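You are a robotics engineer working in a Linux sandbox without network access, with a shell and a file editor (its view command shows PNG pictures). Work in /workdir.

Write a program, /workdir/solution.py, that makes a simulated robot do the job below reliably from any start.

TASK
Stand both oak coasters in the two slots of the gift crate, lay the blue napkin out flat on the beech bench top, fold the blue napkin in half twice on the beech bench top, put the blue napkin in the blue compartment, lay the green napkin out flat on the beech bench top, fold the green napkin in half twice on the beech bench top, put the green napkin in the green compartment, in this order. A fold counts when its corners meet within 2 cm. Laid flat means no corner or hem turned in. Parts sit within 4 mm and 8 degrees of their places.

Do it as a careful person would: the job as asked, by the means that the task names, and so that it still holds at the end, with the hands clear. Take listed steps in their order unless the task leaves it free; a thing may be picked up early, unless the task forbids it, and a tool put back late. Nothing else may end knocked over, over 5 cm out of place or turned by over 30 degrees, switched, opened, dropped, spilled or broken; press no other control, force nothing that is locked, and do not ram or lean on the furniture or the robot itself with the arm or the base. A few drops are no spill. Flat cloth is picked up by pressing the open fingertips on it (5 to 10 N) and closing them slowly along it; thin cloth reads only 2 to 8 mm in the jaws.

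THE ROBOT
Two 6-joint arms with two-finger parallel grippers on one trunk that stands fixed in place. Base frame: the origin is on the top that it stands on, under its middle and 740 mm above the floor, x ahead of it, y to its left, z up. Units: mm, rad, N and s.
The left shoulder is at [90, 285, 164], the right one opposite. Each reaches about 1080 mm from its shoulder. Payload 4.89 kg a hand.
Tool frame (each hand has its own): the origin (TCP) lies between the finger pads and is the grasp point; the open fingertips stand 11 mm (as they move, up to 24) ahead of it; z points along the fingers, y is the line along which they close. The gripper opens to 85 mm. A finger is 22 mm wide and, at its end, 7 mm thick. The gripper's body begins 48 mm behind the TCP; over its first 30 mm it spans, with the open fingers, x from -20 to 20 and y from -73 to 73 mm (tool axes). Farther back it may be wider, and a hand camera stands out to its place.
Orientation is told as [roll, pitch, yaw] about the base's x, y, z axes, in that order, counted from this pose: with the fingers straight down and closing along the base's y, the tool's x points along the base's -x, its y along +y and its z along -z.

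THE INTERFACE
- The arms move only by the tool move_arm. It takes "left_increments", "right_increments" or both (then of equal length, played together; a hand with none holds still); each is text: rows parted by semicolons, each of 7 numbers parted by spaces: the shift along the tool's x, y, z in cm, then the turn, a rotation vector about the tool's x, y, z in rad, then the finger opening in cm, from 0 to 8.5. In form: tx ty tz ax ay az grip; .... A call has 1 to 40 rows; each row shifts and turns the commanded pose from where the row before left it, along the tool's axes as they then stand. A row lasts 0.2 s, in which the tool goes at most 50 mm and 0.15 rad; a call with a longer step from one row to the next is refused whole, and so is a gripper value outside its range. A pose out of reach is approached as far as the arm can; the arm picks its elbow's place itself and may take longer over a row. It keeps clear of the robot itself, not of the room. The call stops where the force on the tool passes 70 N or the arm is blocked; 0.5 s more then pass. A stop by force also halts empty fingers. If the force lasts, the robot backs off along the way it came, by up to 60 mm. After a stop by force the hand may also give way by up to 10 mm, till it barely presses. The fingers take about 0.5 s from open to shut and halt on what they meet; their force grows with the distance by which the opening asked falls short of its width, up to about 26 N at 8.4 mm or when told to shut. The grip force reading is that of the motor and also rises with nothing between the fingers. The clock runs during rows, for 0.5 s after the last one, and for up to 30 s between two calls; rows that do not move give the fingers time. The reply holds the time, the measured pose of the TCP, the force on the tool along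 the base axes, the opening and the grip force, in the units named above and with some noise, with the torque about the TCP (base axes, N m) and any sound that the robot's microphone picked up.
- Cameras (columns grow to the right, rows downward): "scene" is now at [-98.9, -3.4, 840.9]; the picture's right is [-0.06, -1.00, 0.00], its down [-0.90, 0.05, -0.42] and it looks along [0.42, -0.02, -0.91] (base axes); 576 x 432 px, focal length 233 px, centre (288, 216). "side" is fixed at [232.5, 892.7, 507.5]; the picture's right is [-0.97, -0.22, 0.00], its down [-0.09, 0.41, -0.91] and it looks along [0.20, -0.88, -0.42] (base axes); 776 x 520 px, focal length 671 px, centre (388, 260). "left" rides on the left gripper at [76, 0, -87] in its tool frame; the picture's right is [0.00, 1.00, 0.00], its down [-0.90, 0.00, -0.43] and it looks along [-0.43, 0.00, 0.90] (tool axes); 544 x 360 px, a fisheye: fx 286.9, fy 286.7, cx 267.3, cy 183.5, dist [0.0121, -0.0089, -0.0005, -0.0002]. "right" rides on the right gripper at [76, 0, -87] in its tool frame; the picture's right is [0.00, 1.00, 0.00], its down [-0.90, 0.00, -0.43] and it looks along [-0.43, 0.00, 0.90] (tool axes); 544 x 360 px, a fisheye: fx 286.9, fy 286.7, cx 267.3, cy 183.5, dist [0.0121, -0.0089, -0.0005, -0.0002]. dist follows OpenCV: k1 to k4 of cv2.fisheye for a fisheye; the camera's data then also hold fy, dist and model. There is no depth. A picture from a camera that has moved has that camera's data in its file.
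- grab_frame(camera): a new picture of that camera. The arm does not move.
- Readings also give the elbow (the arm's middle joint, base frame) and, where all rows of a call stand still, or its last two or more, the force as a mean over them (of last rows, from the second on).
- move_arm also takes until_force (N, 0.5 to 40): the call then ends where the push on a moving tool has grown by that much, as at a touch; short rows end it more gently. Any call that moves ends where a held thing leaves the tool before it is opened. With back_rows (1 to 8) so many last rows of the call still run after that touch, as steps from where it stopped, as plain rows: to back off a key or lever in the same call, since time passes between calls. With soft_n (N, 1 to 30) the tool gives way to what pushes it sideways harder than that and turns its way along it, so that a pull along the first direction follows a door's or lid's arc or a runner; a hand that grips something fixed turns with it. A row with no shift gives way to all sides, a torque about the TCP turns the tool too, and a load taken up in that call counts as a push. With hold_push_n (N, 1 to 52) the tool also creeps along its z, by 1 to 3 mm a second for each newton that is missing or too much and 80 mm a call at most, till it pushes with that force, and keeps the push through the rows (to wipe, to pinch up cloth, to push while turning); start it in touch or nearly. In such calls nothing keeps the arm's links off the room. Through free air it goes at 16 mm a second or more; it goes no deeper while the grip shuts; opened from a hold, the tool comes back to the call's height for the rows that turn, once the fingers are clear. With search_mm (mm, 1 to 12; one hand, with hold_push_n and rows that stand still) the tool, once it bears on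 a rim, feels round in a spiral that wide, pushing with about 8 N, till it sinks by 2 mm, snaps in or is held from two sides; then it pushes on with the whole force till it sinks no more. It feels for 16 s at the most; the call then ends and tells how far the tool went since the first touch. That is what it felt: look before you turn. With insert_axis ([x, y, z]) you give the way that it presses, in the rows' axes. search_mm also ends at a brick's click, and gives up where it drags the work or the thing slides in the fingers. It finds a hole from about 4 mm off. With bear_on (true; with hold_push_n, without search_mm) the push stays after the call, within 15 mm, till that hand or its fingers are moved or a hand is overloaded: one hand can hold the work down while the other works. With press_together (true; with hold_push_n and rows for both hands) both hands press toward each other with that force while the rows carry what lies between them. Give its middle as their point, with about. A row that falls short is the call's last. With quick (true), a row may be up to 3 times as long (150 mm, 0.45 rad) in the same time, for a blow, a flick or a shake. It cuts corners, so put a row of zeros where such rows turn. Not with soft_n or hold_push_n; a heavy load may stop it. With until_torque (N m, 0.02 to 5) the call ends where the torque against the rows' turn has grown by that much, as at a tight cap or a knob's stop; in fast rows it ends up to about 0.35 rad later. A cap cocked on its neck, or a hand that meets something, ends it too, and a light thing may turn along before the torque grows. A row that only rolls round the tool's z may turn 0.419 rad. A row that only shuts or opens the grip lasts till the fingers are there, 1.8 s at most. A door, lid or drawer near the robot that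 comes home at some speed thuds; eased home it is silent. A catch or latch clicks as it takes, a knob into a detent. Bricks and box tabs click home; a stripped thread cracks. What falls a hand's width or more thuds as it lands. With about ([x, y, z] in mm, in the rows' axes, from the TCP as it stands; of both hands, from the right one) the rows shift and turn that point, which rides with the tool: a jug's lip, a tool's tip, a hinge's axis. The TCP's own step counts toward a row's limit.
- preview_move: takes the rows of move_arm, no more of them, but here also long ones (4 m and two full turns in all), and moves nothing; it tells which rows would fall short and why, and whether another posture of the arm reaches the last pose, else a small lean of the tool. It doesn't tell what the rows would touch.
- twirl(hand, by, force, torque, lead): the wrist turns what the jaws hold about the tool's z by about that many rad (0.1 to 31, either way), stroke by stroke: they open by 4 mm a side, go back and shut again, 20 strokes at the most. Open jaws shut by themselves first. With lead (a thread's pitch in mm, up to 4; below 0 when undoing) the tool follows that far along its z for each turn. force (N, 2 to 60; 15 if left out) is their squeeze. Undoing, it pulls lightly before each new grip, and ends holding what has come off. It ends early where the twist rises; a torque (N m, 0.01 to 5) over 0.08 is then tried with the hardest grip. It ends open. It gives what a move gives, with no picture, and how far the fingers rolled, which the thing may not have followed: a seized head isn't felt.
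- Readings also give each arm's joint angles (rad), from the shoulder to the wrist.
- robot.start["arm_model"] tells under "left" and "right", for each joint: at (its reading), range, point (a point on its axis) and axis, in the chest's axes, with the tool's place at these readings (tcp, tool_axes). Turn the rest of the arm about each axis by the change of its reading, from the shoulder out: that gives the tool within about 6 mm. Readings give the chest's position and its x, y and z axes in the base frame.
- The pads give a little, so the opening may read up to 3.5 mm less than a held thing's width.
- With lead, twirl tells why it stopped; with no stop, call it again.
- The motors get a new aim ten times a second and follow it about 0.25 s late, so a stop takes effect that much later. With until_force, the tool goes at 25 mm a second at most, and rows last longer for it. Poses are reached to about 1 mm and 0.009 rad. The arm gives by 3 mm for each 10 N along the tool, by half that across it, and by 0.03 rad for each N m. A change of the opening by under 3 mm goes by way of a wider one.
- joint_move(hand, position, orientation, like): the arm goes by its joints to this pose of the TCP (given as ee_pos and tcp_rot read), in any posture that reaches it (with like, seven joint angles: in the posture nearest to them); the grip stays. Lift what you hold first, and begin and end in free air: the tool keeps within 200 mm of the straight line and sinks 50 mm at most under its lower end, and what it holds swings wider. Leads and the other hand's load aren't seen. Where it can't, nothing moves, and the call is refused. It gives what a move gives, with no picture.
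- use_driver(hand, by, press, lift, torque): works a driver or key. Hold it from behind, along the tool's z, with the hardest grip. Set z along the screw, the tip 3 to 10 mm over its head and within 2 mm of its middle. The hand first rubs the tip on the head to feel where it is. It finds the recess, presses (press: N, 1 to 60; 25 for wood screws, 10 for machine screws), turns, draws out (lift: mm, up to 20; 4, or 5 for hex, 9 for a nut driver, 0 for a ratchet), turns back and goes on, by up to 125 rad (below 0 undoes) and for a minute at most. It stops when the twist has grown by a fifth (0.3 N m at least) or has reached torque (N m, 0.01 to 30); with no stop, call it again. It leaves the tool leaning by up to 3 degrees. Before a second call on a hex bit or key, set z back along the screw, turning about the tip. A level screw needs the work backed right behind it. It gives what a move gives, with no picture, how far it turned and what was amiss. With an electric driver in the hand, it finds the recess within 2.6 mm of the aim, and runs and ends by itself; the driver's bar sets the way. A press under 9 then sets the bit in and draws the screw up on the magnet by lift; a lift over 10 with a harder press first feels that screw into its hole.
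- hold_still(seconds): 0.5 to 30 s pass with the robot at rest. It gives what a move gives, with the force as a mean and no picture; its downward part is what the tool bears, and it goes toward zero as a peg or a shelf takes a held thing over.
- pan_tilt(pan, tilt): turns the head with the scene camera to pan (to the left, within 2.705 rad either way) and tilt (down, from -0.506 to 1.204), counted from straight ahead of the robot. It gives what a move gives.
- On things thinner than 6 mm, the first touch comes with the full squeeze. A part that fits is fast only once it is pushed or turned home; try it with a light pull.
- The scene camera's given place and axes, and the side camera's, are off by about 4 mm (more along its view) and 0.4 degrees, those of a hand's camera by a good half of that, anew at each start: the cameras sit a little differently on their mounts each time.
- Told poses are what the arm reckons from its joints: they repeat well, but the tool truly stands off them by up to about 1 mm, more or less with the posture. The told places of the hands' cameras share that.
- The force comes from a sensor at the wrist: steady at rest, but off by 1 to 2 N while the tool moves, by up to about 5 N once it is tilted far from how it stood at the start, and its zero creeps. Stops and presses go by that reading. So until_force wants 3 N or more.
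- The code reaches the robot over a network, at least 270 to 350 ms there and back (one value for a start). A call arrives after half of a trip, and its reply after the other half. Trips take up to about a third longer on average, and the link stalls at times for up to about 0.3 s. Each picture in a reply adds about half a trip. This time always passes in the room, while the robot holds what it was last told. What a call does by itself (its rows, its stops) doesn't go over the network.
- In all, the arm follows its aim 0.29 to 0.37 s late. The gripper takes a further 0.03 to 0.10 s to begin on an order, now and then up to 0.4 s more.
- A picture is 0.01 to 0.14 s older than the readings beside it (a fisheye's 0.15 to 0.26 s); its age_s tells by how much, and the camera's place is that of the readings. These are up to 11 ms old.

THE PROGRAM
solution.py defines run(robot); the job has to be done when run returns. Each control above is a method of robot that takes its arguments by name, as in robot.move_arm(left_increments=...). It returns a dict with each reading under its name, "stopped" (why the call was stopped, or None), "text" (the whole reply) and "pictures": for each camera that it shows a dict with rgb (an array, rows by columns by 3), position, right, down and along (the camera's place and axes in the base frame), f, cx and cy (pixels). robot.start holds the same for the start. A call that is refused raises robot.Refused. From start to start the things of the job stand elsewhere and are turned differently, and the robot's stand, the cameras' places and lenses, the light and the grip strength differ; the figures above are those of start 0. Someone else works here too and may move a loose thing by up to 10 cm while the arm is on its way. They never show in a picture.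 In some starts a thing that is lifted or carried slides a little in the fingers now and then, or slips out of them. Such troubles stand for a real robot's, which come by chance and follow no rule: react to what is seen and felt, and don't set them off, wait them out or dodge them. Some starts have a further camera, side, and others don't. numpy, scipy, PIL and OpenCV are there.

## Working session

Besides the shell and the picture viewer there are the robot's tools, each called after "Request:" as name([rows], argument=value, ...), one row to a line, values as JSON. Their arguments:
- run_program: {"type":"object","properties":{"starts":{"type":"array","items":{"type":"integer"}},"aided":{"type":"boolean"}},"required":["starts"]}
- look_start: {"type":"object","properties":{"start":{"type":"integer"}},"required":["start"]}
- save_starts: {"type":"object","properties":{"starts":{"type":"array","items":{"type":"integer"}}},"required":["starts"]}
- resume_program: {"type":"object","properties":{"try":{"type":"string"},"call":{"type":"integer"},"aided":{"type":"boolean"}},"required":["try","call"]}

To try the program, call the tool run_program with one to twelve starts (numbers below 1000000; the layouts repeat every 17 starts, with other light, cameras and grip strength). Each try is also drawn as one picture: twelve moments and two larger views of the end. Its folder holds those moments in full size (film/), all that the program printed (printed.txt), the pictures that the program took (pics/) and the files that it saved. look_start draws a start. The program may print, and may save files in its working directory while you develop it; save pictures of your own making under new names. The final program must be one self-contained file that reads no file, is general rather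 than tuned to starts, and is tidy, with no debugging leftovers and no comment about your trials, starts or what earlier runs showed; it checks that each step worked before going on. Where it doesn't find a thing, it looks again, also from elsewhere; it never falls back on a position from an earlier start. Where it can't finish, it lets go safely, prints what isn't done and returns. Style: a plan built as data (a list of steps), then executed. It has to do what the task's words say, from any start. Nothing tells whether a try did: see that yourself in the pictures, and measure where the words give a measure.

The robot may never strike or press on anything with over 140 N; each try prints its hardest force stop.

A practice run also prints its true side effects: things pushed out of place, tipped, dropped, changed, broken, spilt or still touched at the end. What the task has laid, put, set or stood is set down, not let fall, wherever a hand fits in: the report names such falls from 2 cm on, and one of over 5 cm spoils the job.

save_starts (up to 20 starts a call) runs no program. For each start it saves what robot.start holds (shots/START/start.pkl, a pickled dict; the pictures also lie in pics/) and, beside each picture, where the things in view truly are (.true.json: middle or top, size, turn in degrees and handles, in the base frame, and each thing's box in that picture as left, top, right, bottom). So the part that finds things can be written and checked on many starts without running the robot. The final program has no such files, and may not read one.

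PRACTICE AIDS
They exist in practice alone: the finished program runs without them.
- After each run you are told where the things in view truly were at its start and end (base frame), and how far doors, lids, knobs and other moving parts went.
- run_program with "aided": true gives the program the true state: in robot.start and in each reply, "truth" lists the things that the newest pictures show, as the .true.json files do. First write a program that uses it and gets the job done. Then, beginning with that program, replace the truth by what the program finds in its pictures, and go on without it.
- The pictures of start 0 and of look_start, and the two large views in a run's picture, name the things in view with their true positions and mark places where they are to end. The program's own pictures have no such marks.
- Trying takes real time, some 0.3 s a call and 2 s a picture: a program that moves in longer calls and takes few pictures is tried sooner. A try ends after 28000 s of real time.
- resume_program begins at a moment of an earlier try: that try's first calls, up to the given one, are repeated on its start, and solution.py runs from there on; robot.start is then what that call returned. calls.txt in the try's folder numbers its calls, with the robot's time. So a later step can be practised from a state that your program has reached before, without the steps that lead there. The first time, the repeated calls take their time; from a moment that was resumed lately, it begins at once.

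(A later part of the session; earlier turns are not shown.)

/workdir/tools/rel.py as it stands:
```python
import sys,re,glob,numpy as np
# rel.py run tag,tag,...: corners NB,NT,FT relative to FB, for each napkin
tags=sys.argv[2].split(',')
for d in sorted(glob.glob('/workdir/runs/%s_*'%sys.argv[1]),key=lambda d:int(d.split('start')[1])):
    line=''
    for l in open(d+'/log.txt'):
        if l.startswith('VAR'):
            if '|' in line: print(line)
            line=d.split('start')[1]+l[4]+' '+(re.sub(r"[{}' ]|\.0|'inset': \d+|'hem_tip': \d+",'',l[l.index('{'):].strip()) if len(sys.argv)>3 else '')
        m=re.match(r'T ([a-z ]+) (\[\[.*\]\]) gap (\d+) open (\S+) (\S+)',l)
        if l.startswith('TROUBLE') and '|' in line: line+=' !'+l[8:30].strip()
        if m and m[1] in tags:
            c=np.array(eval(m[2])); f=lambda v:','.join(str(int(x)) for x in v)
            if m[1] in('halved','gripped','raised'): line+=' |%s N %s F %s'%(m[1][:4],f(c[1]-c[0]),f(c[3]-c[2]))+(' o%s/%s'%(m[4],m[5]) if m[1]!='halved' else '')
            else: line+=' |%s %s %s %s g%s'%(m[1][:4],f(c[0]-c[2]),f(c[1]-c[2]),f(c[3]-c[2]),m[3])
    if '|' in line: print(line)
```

```bash
cd /workdir; grep -h "^T " runs/041_start7[2-5]/log.txt | awk '{print $2}' | head -14 | tr '\n' ' '; echo; python3 tools/rel.py 041 halved,gripped,hung,hanging,trailed,laid,quartered v | cut -c1-260; grep -n "def fold_again" -A28 src_old/napkin_041.py | cut -c1-190; head -8 exp/e41.py | cut -c1-250
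```

```text
flat halved gripped raised hanging half landed quartered regripped carried stowed flat halved gripped 
72b  |halv N -1,4,5 F -4,-2,1 |grip N -3,2,2 F -4,-2,1 o8.4/4.9 |hang 1,43,206 -2,47,209 12,33,18 g214 |quar 71,27,1 59,34,1 31,38,0 g76
73b offset:8,side:16,bite:38,scoop:0.1 |halv N -8,-8,0 F -3,2,0 |grip N -11,-9,0 F -4,3,-1 o9.0/2.9 |hang 0,19,214 -9,13,207 16,16,12 g215 |quar 37,9,8 38,1,1 17,16,0 g39
74b open2:52,bite:24,scoop:0.2 |halv N -1,0,2 F -2,2,1 |grip N -2,1,1 F -2,1,1 o8.1/2.8 |hang -21,35,178 -5,47,192 27,48,24 g198 |quar 109,2,-1 90,13,-1 47,46,0 g109
75b bite:32,toward:15,scoop:05 |halv N 2,9,3 F 0,9,38 |grip N 2,9,3 F 0,12,30 o5.1/4.0 |hang 5,47,201 3,57,211 12,29,16 g219 |quar 54,7,-1 27,19,1 31,30,-2 g54
76b offset:8,side:16 |halv N 4,2,4 F 5,-2,1 |grip N 7,4,3 F 6,-3,1 o8.7/1.9 |hang -45,-6,149 -8,83,217 -5,68,25 g232 |quar 83,30,50 123,75,16 30,100,-5 g145
77b open2:52,bite:38,scoop:0.1 |halv N 4,3,5 F 6,3,1 |grip N 9,-1,2 F 6,3,1 o8.2/2.6 |hang 19,51,165 19,69,198 21,48,8 g211 |quar 111,-10,1 48,34,3 44,46,0 g111
78g bite:24,scoop:0.2 |halv N 4,6,-5 F 11,2,4 |grip N 14,5,-4 F 11,1,4 o5.9/2.5 |hang -24,19,191 -12,21,195 12,17,-4 g200 |quar 18,21,8 27,28,-2 15,31,-5 g39
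79g hem_tip:40,offset:8,side:16,bite:32,toward:15,scoop:05 |halv N -10,2,0 F -6,5,9 |grip N -3,1,1 F -6,6,8 o4.0/2.3 |hang -3,26,202 -5,27,204 4,19,16 g206 |quar 37,24,1 25,28,1 25,31,0 g44
80g inset:30,open2:52 |halv N 4,-9,6 F 0,3,3 |grip N 8,-7,0 F -1,3,3 o2.8/8.5 |hang -16,-6,170 -16,-8,185 7,2,3 g186 |quar 28,3,1 26,5,3 12,9,0 g28
81g hem_tip:40,ear_lean:04,bite:38,scoop:0.1 |halv N -3,-1,3 F -2,5,4 |grip N -1,-2,1 F -1,4,3 o2.8/2.8 |hang 2,29,205 -4,28,211 9,17,13 g213 |quar 27,25,1 14,28,1 20,29,0 g37
82g ear_lean:04,offset:8,side:16,bite:24,scoop:0.2 |halv N -2,-13,0 F -5,1,0 |grip N 0,-12,0 F -5,0,1 o8.8/2.5 |hang 0,39,169 3,49,209 33,37,19 g215 |quar 142,-19,12 62,27,1 40,45,9 g144
83g hem_tip:28,open2:52,bite:32,toward:15,scoop:05 |halv N 5,0,10 F 3,3,1 |grip N 15,7,0 F 3,3,1 o2.3/2.3 |hang -9,37,173 -8,43,191 8,27,6 g196 |quar 37,10,2 33,16,3 31,28,0 g42
517:    def fold_again(self):
518-        _, _, corner, other = facing(self.take_in_hand().quad(), heading(0))
519-        width, opening = length(corner - other), VAR["open2"]
520-        grips = self.end_grips(corner, left_of(unit(other - corner)), width, VAR["flap"] + opening / 2)
521-        log("near corner", corner, "width %.0f" % width)  #dev
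522-        self.pinch(grips, opening=opening, press=VAR["press2"], level=2.0, slide=1.0)
523-        tell(self.arms, "gripped", ["left"])  #dev
524-        self.moves.lay_free_half(grips, 185.0)
525-        self.moves.close_fold(self.end_grips(*self.free_end(185.0), width, VAR["flap"] + opening))
526-
527-    def is_halved(self):
528-        outline = self.seen()
529-        corners = facing(outline.quad(), heading(-np.pi / 2))
530-        excess = side_lengths(corners) - np.tile([SIDE, SIDE / 2 - 2], 2)
531-        return excess.min() > -10 and excess.max() < 11 and outline.dents(corners).max() < 12
532-
533-    def is_quartered(self):
534-        outline = self.seen()
535-        corners = outline.quad()
536-        excess = side_lengths(corners) - SIDE / 2
537-        return excess.min() > -8 and excess.max() < 10 and outline.dents(corners).max() < 10
538-
539-    # putting it away
540-
541-    def stow(self):
542-        """Takes the folded napkin by the middle of its last fold and lays it into its compartment."""
543-        arms, hand, home, bite = self.arms, self.side, self.bench.compartment(self.colour), VAR["bite"]
544-        right, left, _, _ = facing(self.take_in_hand().quad(), heading(0))
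545-        inward, way, opening = left_of(unit(left - right)), heading(home.yaw), bite + 12
BASE = dict(shots=True, inset=16, hem_tip=0, ear_lean=0.0, offset=0.0, side=20, splay=(0.12, 0.22), open2=40.0, flap=12.0, press2=6.0,
            path=[(-62, 208), (10, 180), (100, 125), (135, 85), (120, 72)], land=[(45, 68), (15, 45), (-6, 26), (0, 13)],
            bite=30.0, toward=0.0, press3=5.0, scoop=0.12, into=[(-165, 150, 0), (-160, 100, 0), (-70, 85, 0), (-35, 45, 0.5), (-15, 18, 1)])
def order_corners(arms):
    c = true_corners(arms); m = c.mean(0)
    ORDER[0] = sorted(range(4), key=lambda i: (c[i, 0] > m[0], c[i, 1] > m[1]))
def variant(st):
    k = st % 12; VAR.update(BASE)
```

```bash
cd /workdir && wc -l src/*.py exp/common.py exp/e47.py && cat src/napkin.py
```

```text
  117 src/bench.py
  114 src/coasters.py
   51 src/dev.py
    9 src/devrun.py
  168 src/geo.py
   38 src/kin.py
  178 src/motion.py
  567 src/napkin.py
   68 src/plan.py
  230 src/sight.py
   29 exp/common.py
   41 exp/e47.py
 1610 total
from bench import *  #src
# ---------------------------------------------------------------- handling cloth

CLOTH_HOLD = 0.3  # the least opening that tells of cloth in the jaws
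HEM_DEPTH = 32.0  # how far from a hem it is pinched, so that both fingers land on the cloth
BITE = 43.0  # how much of a folded napkin's edge is pinched, so that all its layers are held

# A place to pinch: the point between the fingertips, the way into the cloth, the tool's yaw and how it leans aside.
Grip = namedtuple("Grip", "point inward yaw splay", defaults=[np.zeros(2)])


def fingers_at(grip, shift, height, opening, lean=np.zeros(2)):
    """The pose with the fingertips over a grip's point plus a shift, their lowest edge at height, leaning that way."""
    axes = turned(grip.yaw)
    for way in (grip.splay, lean):
        axes = Rotation.from_rotvec(np.cross(UP, np.r_[way, 0])).as_matrix() @ axes
    height += np.abs(axes[2, :2]) @ [11, opening / 2 + 7]
    return Pose(np.r_[grip.point + shift, height] - axes[:, 2] * tip_ahead(opening), axes, opening)


def pressing_rows(poses):
    """Rows that change only the opening take seconds each; a slight shift along the fingers' edge keeps them short."""
    return [pose.but(by=pose.axes[:, 0] * 0.6 * (i % 2)) for i, pose in enumerate(poses)]


def hem_grips(a, b):
    """Grips for both hands near the ends of the hem from a to b, which has the cloth on its left; the nearer first."""
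    along = unit(b - a)
    inward, yaw = left_of(along), nearest_angle(bearing(along), 0, np.pi)
    ends = sorted([a + 20 * along + HEM_DEPTH * inward, b - 20 * along + HEM_DEPTH * inward], key=lambda end: end @ heading(yaw))
    return {hand: Grip(end, inward, yaw) for hand, end in zip(HANDS if yaw < 0 else HANDS[::-1], ends)}


class ClothMoves:
    """The ways in which the hands pick cloth up, carry it and lay it down."""

    def __init__(self, bench):
        self.bench, self.arms = bench, bench.arms

    def grips_now(self, hands, inward):
        aim = self.arms.aim
        return {hand: Grip(aim[hand].fingertips()[:2], inward, aim[hand].yaw(hand)) for hand in hands}

    def press_through(self, legs, press):
        """Goes through the legs, a row each, with the fingertips pressed on the bench."""
        self.arms.play({hand: pressing_rows([leg[hand] for leg in legs]) for hand in legs[0]}, hold_push_n=press)

    def pinch(self, grips, opening=40.0, press=7.0, level=0.0, clear=14.0, slide=0.0, drop=0.0):
        """Presses the open fingertips on the cloth and shuts them; with slide 1, the inner one keeps its place."""
        arms = self.arms

        def at(height, gap=opening):
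            lean = drop / (max(gap, 12) + 7)
            return {hand: fingers_at(grip, grip.inward * slide * (opening - gap) / 2, height, gap, -grip.inward * lean)
                    for hand, grip in grips.items()}

        arms.route(at(125), at(level + 4 + clear))
        arms.move(at(level + 4), step=5, until_force=8)
        short = max(arms.aim[hand].pos[2] - pose.pos[2] for hand, pose in at(level + 4).items())
        gaps = [opening] * 7 + list(np.linspace(opening, 0, 9)) + [0, 0]
        self.press_through([at(level + 4 + short, gap) for gap in gaps], press)
        say(arms, "pinched", COLOUR[0], grips)  #dev
        arms.holding = {hand: CLOTH_HOLD for hand in grips if arms.opening(hand) > CLOTH_HOLD}
        return len(arms.holding) == len(grips)

    def unpinch(self, grips, opening=44.0, slide=0.0, level=0.0, drop=0.0):
        """Presses the fingertips down and opens them, which draws the cloth between them flat."""
        def at(gap):
            lean = drop / (max(gap, 30) + 7)
            return {hand: fingers_at(grip, -grip.inward * slide * gap / 2, level + 4, gap, grip.inward * lean)
                    for hand, grip in grips.items()}

        self.arms.holding.clear()
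        self.arms.move(at(0), step=8)
        self.press_through([at(gap) for gap in [0] * 5 + list(np.linspace(0, opening, 12)) + [opening] * 2], 4)
        say(self.arms, "unpinched", COLOUR[0], grips)  #dev
        self.lift_off(grips)

    def stroke_out(self, hand, grip, reach):
        """Pins the cloth with one finger and sweeps the other one out over a corner that is turned in."""
        self.arms.route({hand: fingers_at(grip, 0, 130, 0), OTHER[hand]: parked(OTHER[hand])}, {hand: fingers_at(grip, 0, 25, 0)})
        self.unpinch({hand: grip}, reach, slide=1.0)

    def lift_off(self, hands):
        aim = self.arms.aim
        self.arms.move({hand: aim[hand].but(by=15 * UP) for hand in hands}, step=5)
        self.arms.route({hand: aim[hand].but(z=130) for hand in hands})

    def stretch(self, left, right):
        """Presses a hand on each of two opposite hems and draws them apart till the cloth between lies smooth."""
        out, slack = unit(left - right), max(SIDE - length(left - right), 0)
        cramped = [max(290 - length(point - ARM_BASE[hand]), 0) for hand, point in zip(HANDS, (left, right))]
        lean = out * (cramped[1] - cramped[0]) / 220
        grips = {"left": Grip(left - 4 * out, -out, bearing(-out), lean),
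                 "right": Grip(right + 4 * out, out, bearing(out), lean)}

        def at(gone, height):
            return {hand: fingers_at(grip, -grip.inward * gone, height, 50) for hand, grip in grips.items()}

        self.arms.route(at(0, 110), at(0, 25))
        self.arms.move(at(0, 4), step=7)
        self.press_through([at(part * (slack / 2 + 5), 4) for part in np.clip(np.arange(-5, 10) / 7, 0, 1)], 5)
        self.lift_off(HANDS)

    def release(self, hands, way):
        """Lets go, and strokes the cloth that stood in the jaws down along way with the trailing finger."""
        grips = self.grips_now(hands, -way)

        def at(gone, height, gap):
            return {hand: fingers_at(grip, way * gone, height, gap) for hand, grip in grips.items()}

        self.arms.holding.clear()
        self.arms.move(at(1, 8, 12), at(2, 8, 24), at(4, 7, 32), at(14, 5, 32), at(35, 4, 32), at(33, 30, 32), step=9)
        self.arms.route(at(10, 110, 50))

    def draw_taut(self, most):
        """Moves the hands apart till the cloth between them pulls."""
        aim = self.arms.aim
        out = unit((aim["left"].pos - aim["right"].pos) * [1, 1, 0])
        self.arms.move({hand: aim[hand].but(by=out * OUTWARD[hand] * most / 2) for hand in HANDS}, step=3, until_force=3)
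        say(self.arms, "taut", COLOUR[0])  #dev

    def hang(self, holder):
        """Holds the napkin up in front of the other hand."""
        arms, taker = self.arms, OTHER[holder]
        middle = mid_yaw(holder, hang_pose(holder).pos)
        high = hang_pose(holder, np.clip(arms.aim[holder].yaw(holder), middle - 2.7, middle + 2.7))
        arms.route({holder: arms.aim[holder].but(z=380)}, {holder: high, taker: halfway(taker)}, {taker: lookout(taker)})

    def scan(self, holder, colour):
        """Turns the hanging napkin before the other hand's camera; gives the points of its body."""
        arms, taker = self.arms, OTHER[holder]
        first = arms.aim[holder].yaw(holder)
        way = 1.0 if first < mid_yaw(holder, arms.aim[holder].pos) else -1.0
        shots = []
        for k in range(6):
            arms.route({holder: hang_pose(holder, first + way * k * np.pi / 6)})
            view, hold = self.bench.look(taker), arms.measured(holder)
            shots.append((view, silhouette(view, self.bench.backdrops[taker], colour),
                          hold.pos - TIP * UP, hold.yaw(holder)))
        return carve(shots)

    def take_hem(self, holder, body, face):
        """The other hand takes the hanging napkin by a hem, on the side that brings this face of it underneath."""
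        arms, taker, bite = self.arms, OTHER[holder], 25.0
        low = body[:, 2].min()
        tip = body[body[:, 2] < low + 6]
        tip = tip[np.linalg.norm(tip - tip[tip[:, 2].argmin()], axis=1) < 25].mean(0)[:2]

        def layer(rise):
            flat = body[np.abs(body[:, 2] - low - rise) < 4.5, :2]
            return flat[np.linalg.norm(flat - tip, axis=1) < 1.2 * rise + 15]

        rise = float(np.clip(-low - 205, 50, 80))
        cut, spine = layer(rise), tip * (1 + rise / low)
        if not len(cut) or not len(layer(40)):
            return False
        look = lookout(taker)
        ahead, axis = heading(look.yaw(taker)), fit_line(layer(40))[1]
        middle, now = mid_yaw(holder, arms.aim[holder].pos), arms.aim[holder].yaw(holder)
        options = []
        for out in (axis, -axis):
            reach = (cut - spine) @ out
            edge = cut[reach > reach.max() - bite].mean(0)
            edge += out * (reach.max() - 4 - (edge - spine) @ out)
            yaw = nearest_angle(bearing(-ahead) - bearing(out), middle)
            cost = abs(yaw - now) * 4 - min(reach.max(), 65) - 100 * OUTWARD[taker] * cross(out, face)
            cost += 1000 * (abs(yaw - middle) > 2.9)
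            options.append((cost, yaw, edge - out * bite))
        _, yaw, spot = min(options, key=lambda option: option[0])
        log("take: length %.0f" % -low, "tip", tip, "spot", spot, "costs", [round(o[0]) for o in options], "cross %.2f" % cross(axis, face))  #dev
        hold = hang_pose(holder, yaw)
        target = hold.fingertips() + spin(yaw) @ np.r_[spot, low + rise]
        grip = Pose(target - look.axes[:, 2] * (TIP - 4), look.axes, OPEN)
        ready = grip.but(by=-np.r_[ahead, 0] * ((grip.pos - look.pos)[:2] @ ahead))
        arms.route({holder: hold, taker: ready})
        arms.route({taker: grip}, step=25)
        arms.move({taker: grip.but(grip=0)})
        say(arms, "taken", COLOUR[0])  #dev
        if arms.opening(taker) > CLOTH_HOLD:
            arms.holding[taker] = CLOTH_HOLD
        else:
            arms.route({taker: look})
        return taker in arms.holding

    def spread_and_lay(self, holder):
        """Brings both hands level, draws the napkin taut and drags it on to the bench, toward the robot."""
        arms, taker, way = self.arms, OTHER[holder], heading(np.pi)
        span = length(arms.aim[holder].fingertips() - arms.aim[taker].fingertips()) - 30
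        places = {hand: [372, 20 * OUTWARD[holder] + span / 2 * OUTWARD[hand], 320] for hand in HANDS}
        yaws = {taker: -np.pi / 2 * OUTWARD[taker]}
        swung = arms.aim[holder].yaw(holder) + yaws[taker] - lookout(taker).yaw(taker)
        middle = mid_yaw(holder, places[holder])
        yaws[holder] = np.clip(swung, middle - 2.5, middle + 2.5)
        arms.route({hand: Pose(places[hand], turned(yaws[hand]), 0) for hand in HANDS}, step=35, turn=0.12)
        self.draw_taut(90)
        grips = self.grips_now(HANDS, -way)

        def at(gone, height):
            return {hand: fingers_at(grip, way * gone, height, 0) for hand, grip in grips.items()}

        arms.route(at(0, 225), step=35)
        arms.move(at(12, 200), at(65, 180), at(210, 35), at(235, 8), step=18)
        self.release(HANDS, way)
        return way

    def lay_by_hem(self, grips):
        """Lifts the napkin by the hem that is pinched and drags it on to the bench, along the crate."""
        arms = self.arms
        near, far = grips.values()
        middle, half = (near.point + far.point) / 2, length(far.point - near.point) / 2 - 4
        way = np.array([0.0, np.sign(cross(near.inward, heading(near.yaw)))])
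        goal = np.array([WORK_SPOT[0] - 3, -160 * way[1]])

        def swung(part, z):
            frame = Place(middle + (goal - middle) * part ** np.array([0.6, 2.0]), near.yaw * (1 - part))
            return {hand: Pose([*frame.at([x, 0]), z], turned(frame.yaw), 0) for hand, x in zip(grips, (-half, half))}

        arms.route(swung(0, 250), step=35)
        arms.move(*[swung(part, 265) for part in ramp(max(abs(near.yaw) / 0.13, length(goal - middle) / 25, 7))])
        self.draw_taut(30)
        taut = self.grips_now(HANDS, -way)

        def at(gone, height):
            return {hand: fingers_at(grip, way * gone, height, 0) for hand, grip in taut.items()}

        arms.move(at(0, 223), at(30, 203), at(110, 173), at(280, 40), at(298, 30), at(288, 4), step=16)
        say(arms, "down", COLOUR[0])  #dev
        self.unpinch(self.grips_now(HANDS, -way), slide=1.0)
        return way

    def drape(self, grips, path, level, lean):
        """Lays what hangs from the grips down along a path of (way gone, height, share of the lean); lets go."""
        def at(gone, height, share=1.0, gap=0.0):
            return {hand: fingers_at(grip, grip.inward * gone, level + height, gap, grip.inward * lean * share)
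                    for hand, grip in grips.items()}

        self.arms.route(at(*path[0]), step=20)
        say(self.arms, "lifted", COLOUR[0], grips)  #dev
        self.arms.move(*[at(*point) for point in path[1:]], at(0, 4.5), step=12)
        say(self.arms, "down", COLOUR[0], grips)  #dev
        self.arms.holding.clear()
        self.arms.move(at(1, 4, gap=12), at(3, 4, gap=24), at(3 + 40 * lean, 30, gap=28), step=8)
        self.arms.route(at(3 + 55 * lean, 125, 0, 40))

    def halve(self, grips, end):
        """Lifts the line that halves the napkin and lays both halves down together, with that line at end."""
        self.arms.route({hand: fingers_at(grip, 0, 135, 0) for hand, grip in grips.items()}, step=20)
        ends = {hand: grip._replace(point=grip.point + grip.inward * ((end - grip.point) @ grip.inward))
                for hand, grip in grips.items()}
        self.drape(ends, [(-205, 140, 0), (-195, 114, 0), (-110, 88, 0.33), (-30, 25, 1)], 0.0, 0.5)

    def turn_over(self, starts, ends):
        """Carries the pinched end of a napkin over to its other end and lets go."""
        def at(part, height, lean=0.0, gap=0.0, beyond=0.0):
            blend = {hand: Grip(*[a + (b - a) * part for a, b in zip(starts[hand], ends[hand])]) for hand in starts}
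            return {hand: fingers_at(grip, grip.inward * beyond, height, gap, grip.inward * lean) for hand, grip in blend.items()}

        lean, land = VAR["lean2"], VAR["land"]
        self.arms.move(at(0.1, 25), at(0.35, 58), step=12)
        tell(self.arms, "raised", list(starts)[:1])  #dev
        self.arms.move(at(0.6, 62, lean / 3), at(0.88, 34, lean), at(1, land, lean), step=12)
        tell(self.arms, "landed", list(starts)[:1])  #dev
        self.arms.holding.clear()
        self.arms.move(at(1, land + 2, lean, 8), at(1, land + 4, lean, 18), at(1, land + 36, lean, 18, 36 * lean), step=6)
        self.arms.route({hand: self.arms.aim[hand].but(z=130) for hand in starts})

    def carry_into(self, hand, start, end):
        """Lifts a folded napkin by the edge that is pinched and draws it over the crate's rim on to the floor."""
        def at(grip, back, height, gap=0.0):
< truncated lines 285-313 >
...tment."""

    def __init__(self, moves, colour):
        self.moves, self.bench, self.arms, self.colour = moves, moves.bench, moves.arms, colour
        self.side = "left" if COMPARTMENT_Y[colour] > 0 else "right"
        self.outline = None  # as last seen; None once it may have moved
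        self.handled = False
        self.held_side = np.zeros(2)  # the side by which it was last laid down is a fold more often than a hem
        self.hem_lays = 0  # since it was last shaken out
        self.stretched = False  # since it was last laid down
        self.strokes = 0  # since it was last laid down
        self.misses = []  # places where a pinch caught nothing

    def look_at(self, spot):
        """The patch of its colour that is nearest to a spot, seen from above that spot."""
        hand = "left" if spot[1] > -130 else "right"
        place = np.minimum(spot + [42, 0], [560, np.inf])
        place = ARM_BASE[hand] + unit(place - ARM_BASE[hand]) * max(length(place - ARM_BASE[hand]), 300)
        self.arms.route({hand: Pose([*place, 300], turned(0, 0.15), OPEN), OTHER[hand]: parked(OTHER[hand])})
        view = self.bench.look(hand)
        mask = colour_mask(view, self.colour, zoom=2)
        view.blank(mask, self.bench.compartment(self.colour), (COMPARTMENT + 4,) * 2, [RIM_TOP], zoom=2)
        found = [outline for outline in patches(view, mask, self.colour, 3.0)
                 if 60 < outline.middle[0] < 720 and abs(outline.middle[1] - self.bench.crate.middle[1]) < 600
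                 and min(length(outline.middle - base) for base in ARM_BASE.values()) > 170]
        return max(found, key=lambda outline: outline.depth(spot), default=None)

    def look_round(self, spot):
        for _ in range(3):
            outline = self.look_at(spot)
            if outline is None or length(outline.middle - spot) < 50:
                break
            spot = outline.middle
        return outline

    def find(self):
        beside = np.array([0, 280 * OUTWARD[self.side]])
        outline = self.look_round(WORK_SPOT if self.handled else self.bench.crate.at(beside))
        if outline is None:
            crate = self.bench.look_at_crate()
            outline = self.bench.contents(self.colour)
            for spot in (crate.at(beside), WORK_SPOT, crate.middle, crate.at(-beside)):
                outline = outline or self.look_round(spot)
        if outline is None:
            raise Trouble(f"the {self.colour} napkin is not to be seen")
        return outline

    def seen(self):
        if self.outline is None:
            COLOUR[0] = self.colour + " napkin"  #dev
            self.outline = self.find()
            q = self.outline.quad()  #dev
            say(self.arms, "seen area %.2f quad %s sides %s dents %s" % (self.outline.area / SIDE ** 2, q.round().astype(int).tolist(), side_lengths(q).round(), self.outline.dents(q).round()), COLOUR[0], [])  #dev
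        return self.outline

    def take_in_hand(self):
        """The outline to work by, which is out of date from then on."""
        outline, self.outline = self.seen(), None
        return outline

    def have_room(self, grips, opening=40.0):
        return all(self.bench.has_room(hand, grip.point, grip.yaw, opening) for hand, grip in grips.items())

    def pinch(self, grips, **options):
        """Pinches with each hand, or else smooths the pleats out again."""
        if not self.moves.pinch(grips, **options):
            self.misses += [grip.point for grip in grips.values()]
            self.moves.unpinch(grips)
            raise Trouble("the pinch did not catch the cloth")
        self.handled, self.stretched, self.strokes, self.misses = True, False, 0, []

    def missed_near(self, point):
        return sum(length(point - miss) < 20 for miss in self.misses)

    # laying it out

    def best_tip(self, outline):
        """The hand and the grip for the most corner-like tip of the outline, or else for any part of the cloth."""
        places = [(corner.doubt + rank, corner.tip + corner.inward * inset, corner.inward, bearing(corner.inward) + turn)
                  for corner in outline.corners() for rank, inset, turn in ((0, 16, np.pi / 2), (0.7, 22, 0))]
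        inside = grid(*[np.arange(low, high, 15.0) for low, high in zip(outline.points.min(0), outline.points.max(0))])
        places += [(30 - outline.depth(point) / 5, point, unit(outline.middle - point), self.bench.crate.yaw + turn)
                   for point in inside.reshape(-1, 2) if outline.depth(point) > 6 for turn in (0, np.pi / 2)]
        options = []
        for cost, point, inward, across in places:
            for hand in HANDS:
                middle = mid_yaw(hand, point)
                for yaw in nearest_angle(across + np.array([0, np.pi]), middle):
                    worry = 10 * self.missed_near(point) + abs(yaw - middle) / 20 - OUTWARD[hand] * point[1] / 1000
                    options.append((cost + worry, hand, Grip(point, inward, yaw)))
        for _, hand, grip in sorted(options, key=lambda option: option[0]):
            if OUTWARD[hand] * grip.point[1] > -160 and self.have_room({hand: grip}):
                log("tip %.1f" % _, hand, grip.point, "yaw %.2f" % grip.yaw)  #dev
                return hand, grip
        raise Trouble(f"there is no room to pinch the {self.colour} napkin")

    def best_hem(self, outline, square):
        """Grips for the stretch of the outline that is most surely a free hem; None if none is sure enough."""
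        if square:
            corners = outline.quad()
            hems = [((dent + abs(SIDE - length(b - a)) / 2) / 5, a, b)
                    for dent, (a, b) in zip(outline.dents(corners), sides(corners))]
        else:
            hems = outline.hems()
        options = []
        for doubt, a, b in hems:
            grips = hem_grips(a, b)
            doubt += (3 if square else 12) * max(cross(self.held_side, unit(b - a)) - 0.5, 0)
            doubt += 4 * sum(self.missed_near(grip.point) for grip in grips.values())
            if doubt < 7.5 and self.have_room(grips):
                options.append((doubt, grips))
        log("hems", [(round(float(d), 1), [g.point.round().tolist() for g in gs.values()]) for d, gs in sorted(options, key=lambda o: o[0])[:2]], "square" * int(square), "lays", self.hem_lays)  #dev
        return min(options, key=lambda option: option[0])[1] if options else None

    def shake_out(self, outline):
        """Hangs the napkin up by a tip, takes a hem with the other hand and lays it down spread between the two."""
        holder, grip = self.best_tip(outline)
        self.arms.route({OTHER[holder]: parked(OTHER[holder])})
        self.pinch({holder: grip}, level=2.0, clear=60.0)
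        self.hem_lays = 0
        self.moves.hang(holder)
        upper_face = heading(bearing(grip.inward) - grip.yaw)
        for _ in range(3):
            body = self.moves.scan(holder, self.colour)
            if len(body) and self.moves.take_hem(holder, body, upper_face):
                self.held_side = self.moves.spread_and_lay(holder)
                return
        raise Trouble("the second hand did not catch the hanging napkin")

    def smooth(self, corners):
        far_left, near_left, near_right, far_right = facing(corners, heading(np.pi / 2))
        self.stretched = True
        for part in (0.16, 0.84):
            self.moves.stretch(near_left + (far_left - near_left) * part, near_right + (far_right - near_right) * part)

    def stroke_corner(self, corner, inward, dent):
        """Tells whether a hand could reach the corner."""
        depth = float(np.clip(2 * dent + 20, 45, 95))
        point, reach = corner + inward * depth, min(depth, OPEN)
        self.strokes += 1
        for hand in HANDS if point[1] > 0 else HANDS[::-1]:
            yaw = nearest_angle(bearing(inward) + np.pi / 2, mid_yaw(hand, point), np.pi)
            if self.bench.has_room(hand, point - inward * reach / 2, yaw, reach):
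                log("STROKE", hand, corner, "dent %.0f" % dent)  #dev
                self.moves.stroke_out(hand, Grip(point, inward, yaw), reach)
                return True
        return False

    def open_up(self):
        """One round of laying out: smoothing it, laying it by a hem if one lies free, or else shaking it out."""
        outline = self.take_in_hand()
        corners = outline.quad()
        spans = side_lengths(corners)
        square = outline.area > 0.76 * SIDE ** 2 and spans.min() > SIDE - 65 and spans.max() < SIDE + 20
        if square and self.hem_lays and self.is_squarely_placed(corners):
            if not self.stretched:
                log("SMOOTH")  #dev
                return self.smooth(corners)
            worst = min(corners, key=outline.depth)
            dent = -outline.depth(worst)
            if dent > 7 and self.strokes < 2 and self.stroke_corner(worst, unit(corners.mean(0) - worst), dent):
                return
        grips = self.best_hem(outline, square) if self.hem_lays < 3 else None
        if grips is None:
            return self.shake_out(outline)
        self.pinch(grips)
        self.hem_lays += 1
        self.held_side = self.moves.lay_by_hem(grips)

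    def is_squarely_placed(self, corners):
        grips = self.first_fold(corners)
        return abs(grips["left"].yaw) < 0.3 and abs(corners.mean(0)[1]) < 90 and self.have_room(grips)

    def is_flat(self):
        outline = self.seen()
        corners = outline.quad()
        spans = side_lengths(corners)
        return (self.stretched and spans.min() > SIDE - 16 and spans.max() < SIDE + 12 and outline.area > 0.94 * SIDE ** 2
                and outline.dents(corners).max() < 8 and self.is_squarely_placed(corners))

    # folding it

    def open_hand(self):
        """The hand on whose side the hems meet in the first fold: the hem by which it was laid down goes underneath."""
        return "right" if self.held_side[1] > 0.5 else "left"

    def first_fold(self, corners):
        """Grips on the line that halves the flat napkin from near to far."""
        a, b, c, d = facing(corners, heading(np.pi / 2))
        near, far, hand = (b + c) / 2, (a + d) / 2, self.open_hand()
        along = unit(far - near)
        way, yaw = -OUTWARD[hand] * left_of(along), bearing(along)
        return {hand: Grip(near + 22 * along, way, yaw), OTHER[hand]: Grip(far - 22 * along, way, yaw)}

    def ends(self, corners):
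        """The near and the far end of a napkin that has been folded, each as its open corner and its other one."""
        far_right, far_left, near_left, near_right = facing(corners, heading(0))
        order = 1 if self.open_hand() == "left" else -1
        return (near_left, near_right)[::order], (far_left, far_right)[::order]

    def end_grips(self, end, depth, aside=0.0):
        """Grips for both hands, side by side, that lie so far beyond an end; the one at the open corner first."""
        hand, out, width = self.open_hand(), unit(end[0] - end[1]), length(end[0] - end[1])
        ahead = -OUTWARD[hand] * left_of(out)
        start = end[0] + depth * ahead + aside * out
        return {hand: Grip(start - VAR["side"] * out, ahead, bearing(-out), VAR["splay"][0] * out),
                OTHER[hand]: Grip(start - max(width - 20, 100) * out, ahead, bearing(out), -VAR["splay"][1] * out)}

    def fold_once(self):
        grips = self.first_fold(self.take_in_hand().tips())
        self.pinch(grips, opening=39.0, press=9.0)
        self.moves.halve(grips, np.array([WORK_SPOT[0], -42.0 * OUTWARD[self.open_hand()]]))

    def fold_again(self):
        near, far = self.ends(self.take_in_hand().tips())
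        opening, depth = VAR["open2"], VAR["flap"] + VAR["open2"]
        log("near", near, "far", far)  #dev
        self.pinch(self.end_grips(near, depth - opening / 2), opening=opening, press=VAR["press2"], level=1.0, slide=1.0, drop=VAR["drop2"])
        tell(self.arms, "gripped", [self.open_hand()])  #dev
        self.moves.turn_over(self.end_grips(near, depth), self.end_grips(far, VAR["beyond"] - depth, VAR["aside"]))
        self.far_end = far

    def iron(self):
        grips = {hand: grip._replace(inward=-grip.inward) for hand, grip in self.end_grips(self.far_end, -VAR["sweep"]).items()}
        self.arms.route(*[{hand: fingers_at(grip, 0, z, 0) for hand, grip in grips.items()} for z in (130, 30)])
        self.moves.unpinch(grips, min(VAR["sweep"] - 4, OPEN), slide=1.0, level=5.0, drop=VAR["drop_iron"])

    def iron_corner(self):
        hand, (corner, other) = self.open_hand(), self.far_end
        across = unit(other - corner)
        inward = unit(across * VAR["diag"] - OUTWARD[hand] * left_of(across))
        point = corner + 10 * across + inward * 72
        grip = Grip(point, inward, nearest_angle(bearing(inward) + np.pi / 2, -OUTWARD[hand] * np.pi / 2, np.pi))
        self.arms.route({hand: fingers_at(grip, 0, 130, 0), OTHER[hand]: parked(OTHER[hand])}, {hand: fingers_at(grip, 0, 30, 0)})
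        self.moves.unpinch({hand: grip}, 68, slide=1.0, level=5.0, drop=VAR["drop_iron"])

    def is_halved(self):
        outline = self.seen()
        corners = facing(outline.quad(), heading(-np.pi / 2))
        excess = side_lengths(corners) - np.tile([SIDE, SIDE / 2 - 2], 2)
        return excess.min() > -10 and excess.max() < 11 and outline.dents(corners).max() < 12

    def is_quartered(self):
        outline = self.seen()
        corners = outline.quad()
        excess = side_lengths(corners) - SIDE / 2
        return excess.min() > -8 and excess.max() < 10 and outline.dents(corners).max() < 10

    # putting it away

    def stow(self):
        """Takes the folded napkin by the middle of its last fold and lays it into its compartment."""
        hand, home = self.side, self.bench.compartment(self.colour)
        _, _, left, right = facing(self.take_in_hand().quad(), heading(0))
        inward, opening = left_of(unit(right - left)), BITE + 10
        yaw = -OUTWARD[hand] * np.pi / 2
        grip = Grip((left + right) / 2 + (BITE - opening / 2) * inward, inward, bearing(inward) + yaw)
        self.arms.route({OTHER[hand]: parked(OTHER[hand])})
        self.pinch({hand: grip}, opening=opening, press=9.0, clear=25.0, slide=1.0, drop=2.2)
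        tell(self.arms, "regripped", [hand])  #dev
        self.moves.carry_into(hand, grip._replace(point=grip.point + inward * opening / 2),
                              Grip(home.at([BITE - 75, 0]), heading(home.yaw), home.yaw + yaw))

    def is_stowed(self):
        """Whether it lies in its compartment, still as small as a napkin that is folded twice."""
        self.bench.look_at_crate()
        self.outline, contents = None, self.bench.contents(self.colour)
        if contents: say(self.arms, "contents area %.0f box %s at %s" % (contents.area, side_lengths(contents.box()).round(), self.bench.compartment(self.colour).local(contents.middle).round()), COLOUR[0], [])  #dev
        return contents is not None and contents.area > 6000 and side_lengths(contents.box()).max() < 175
```

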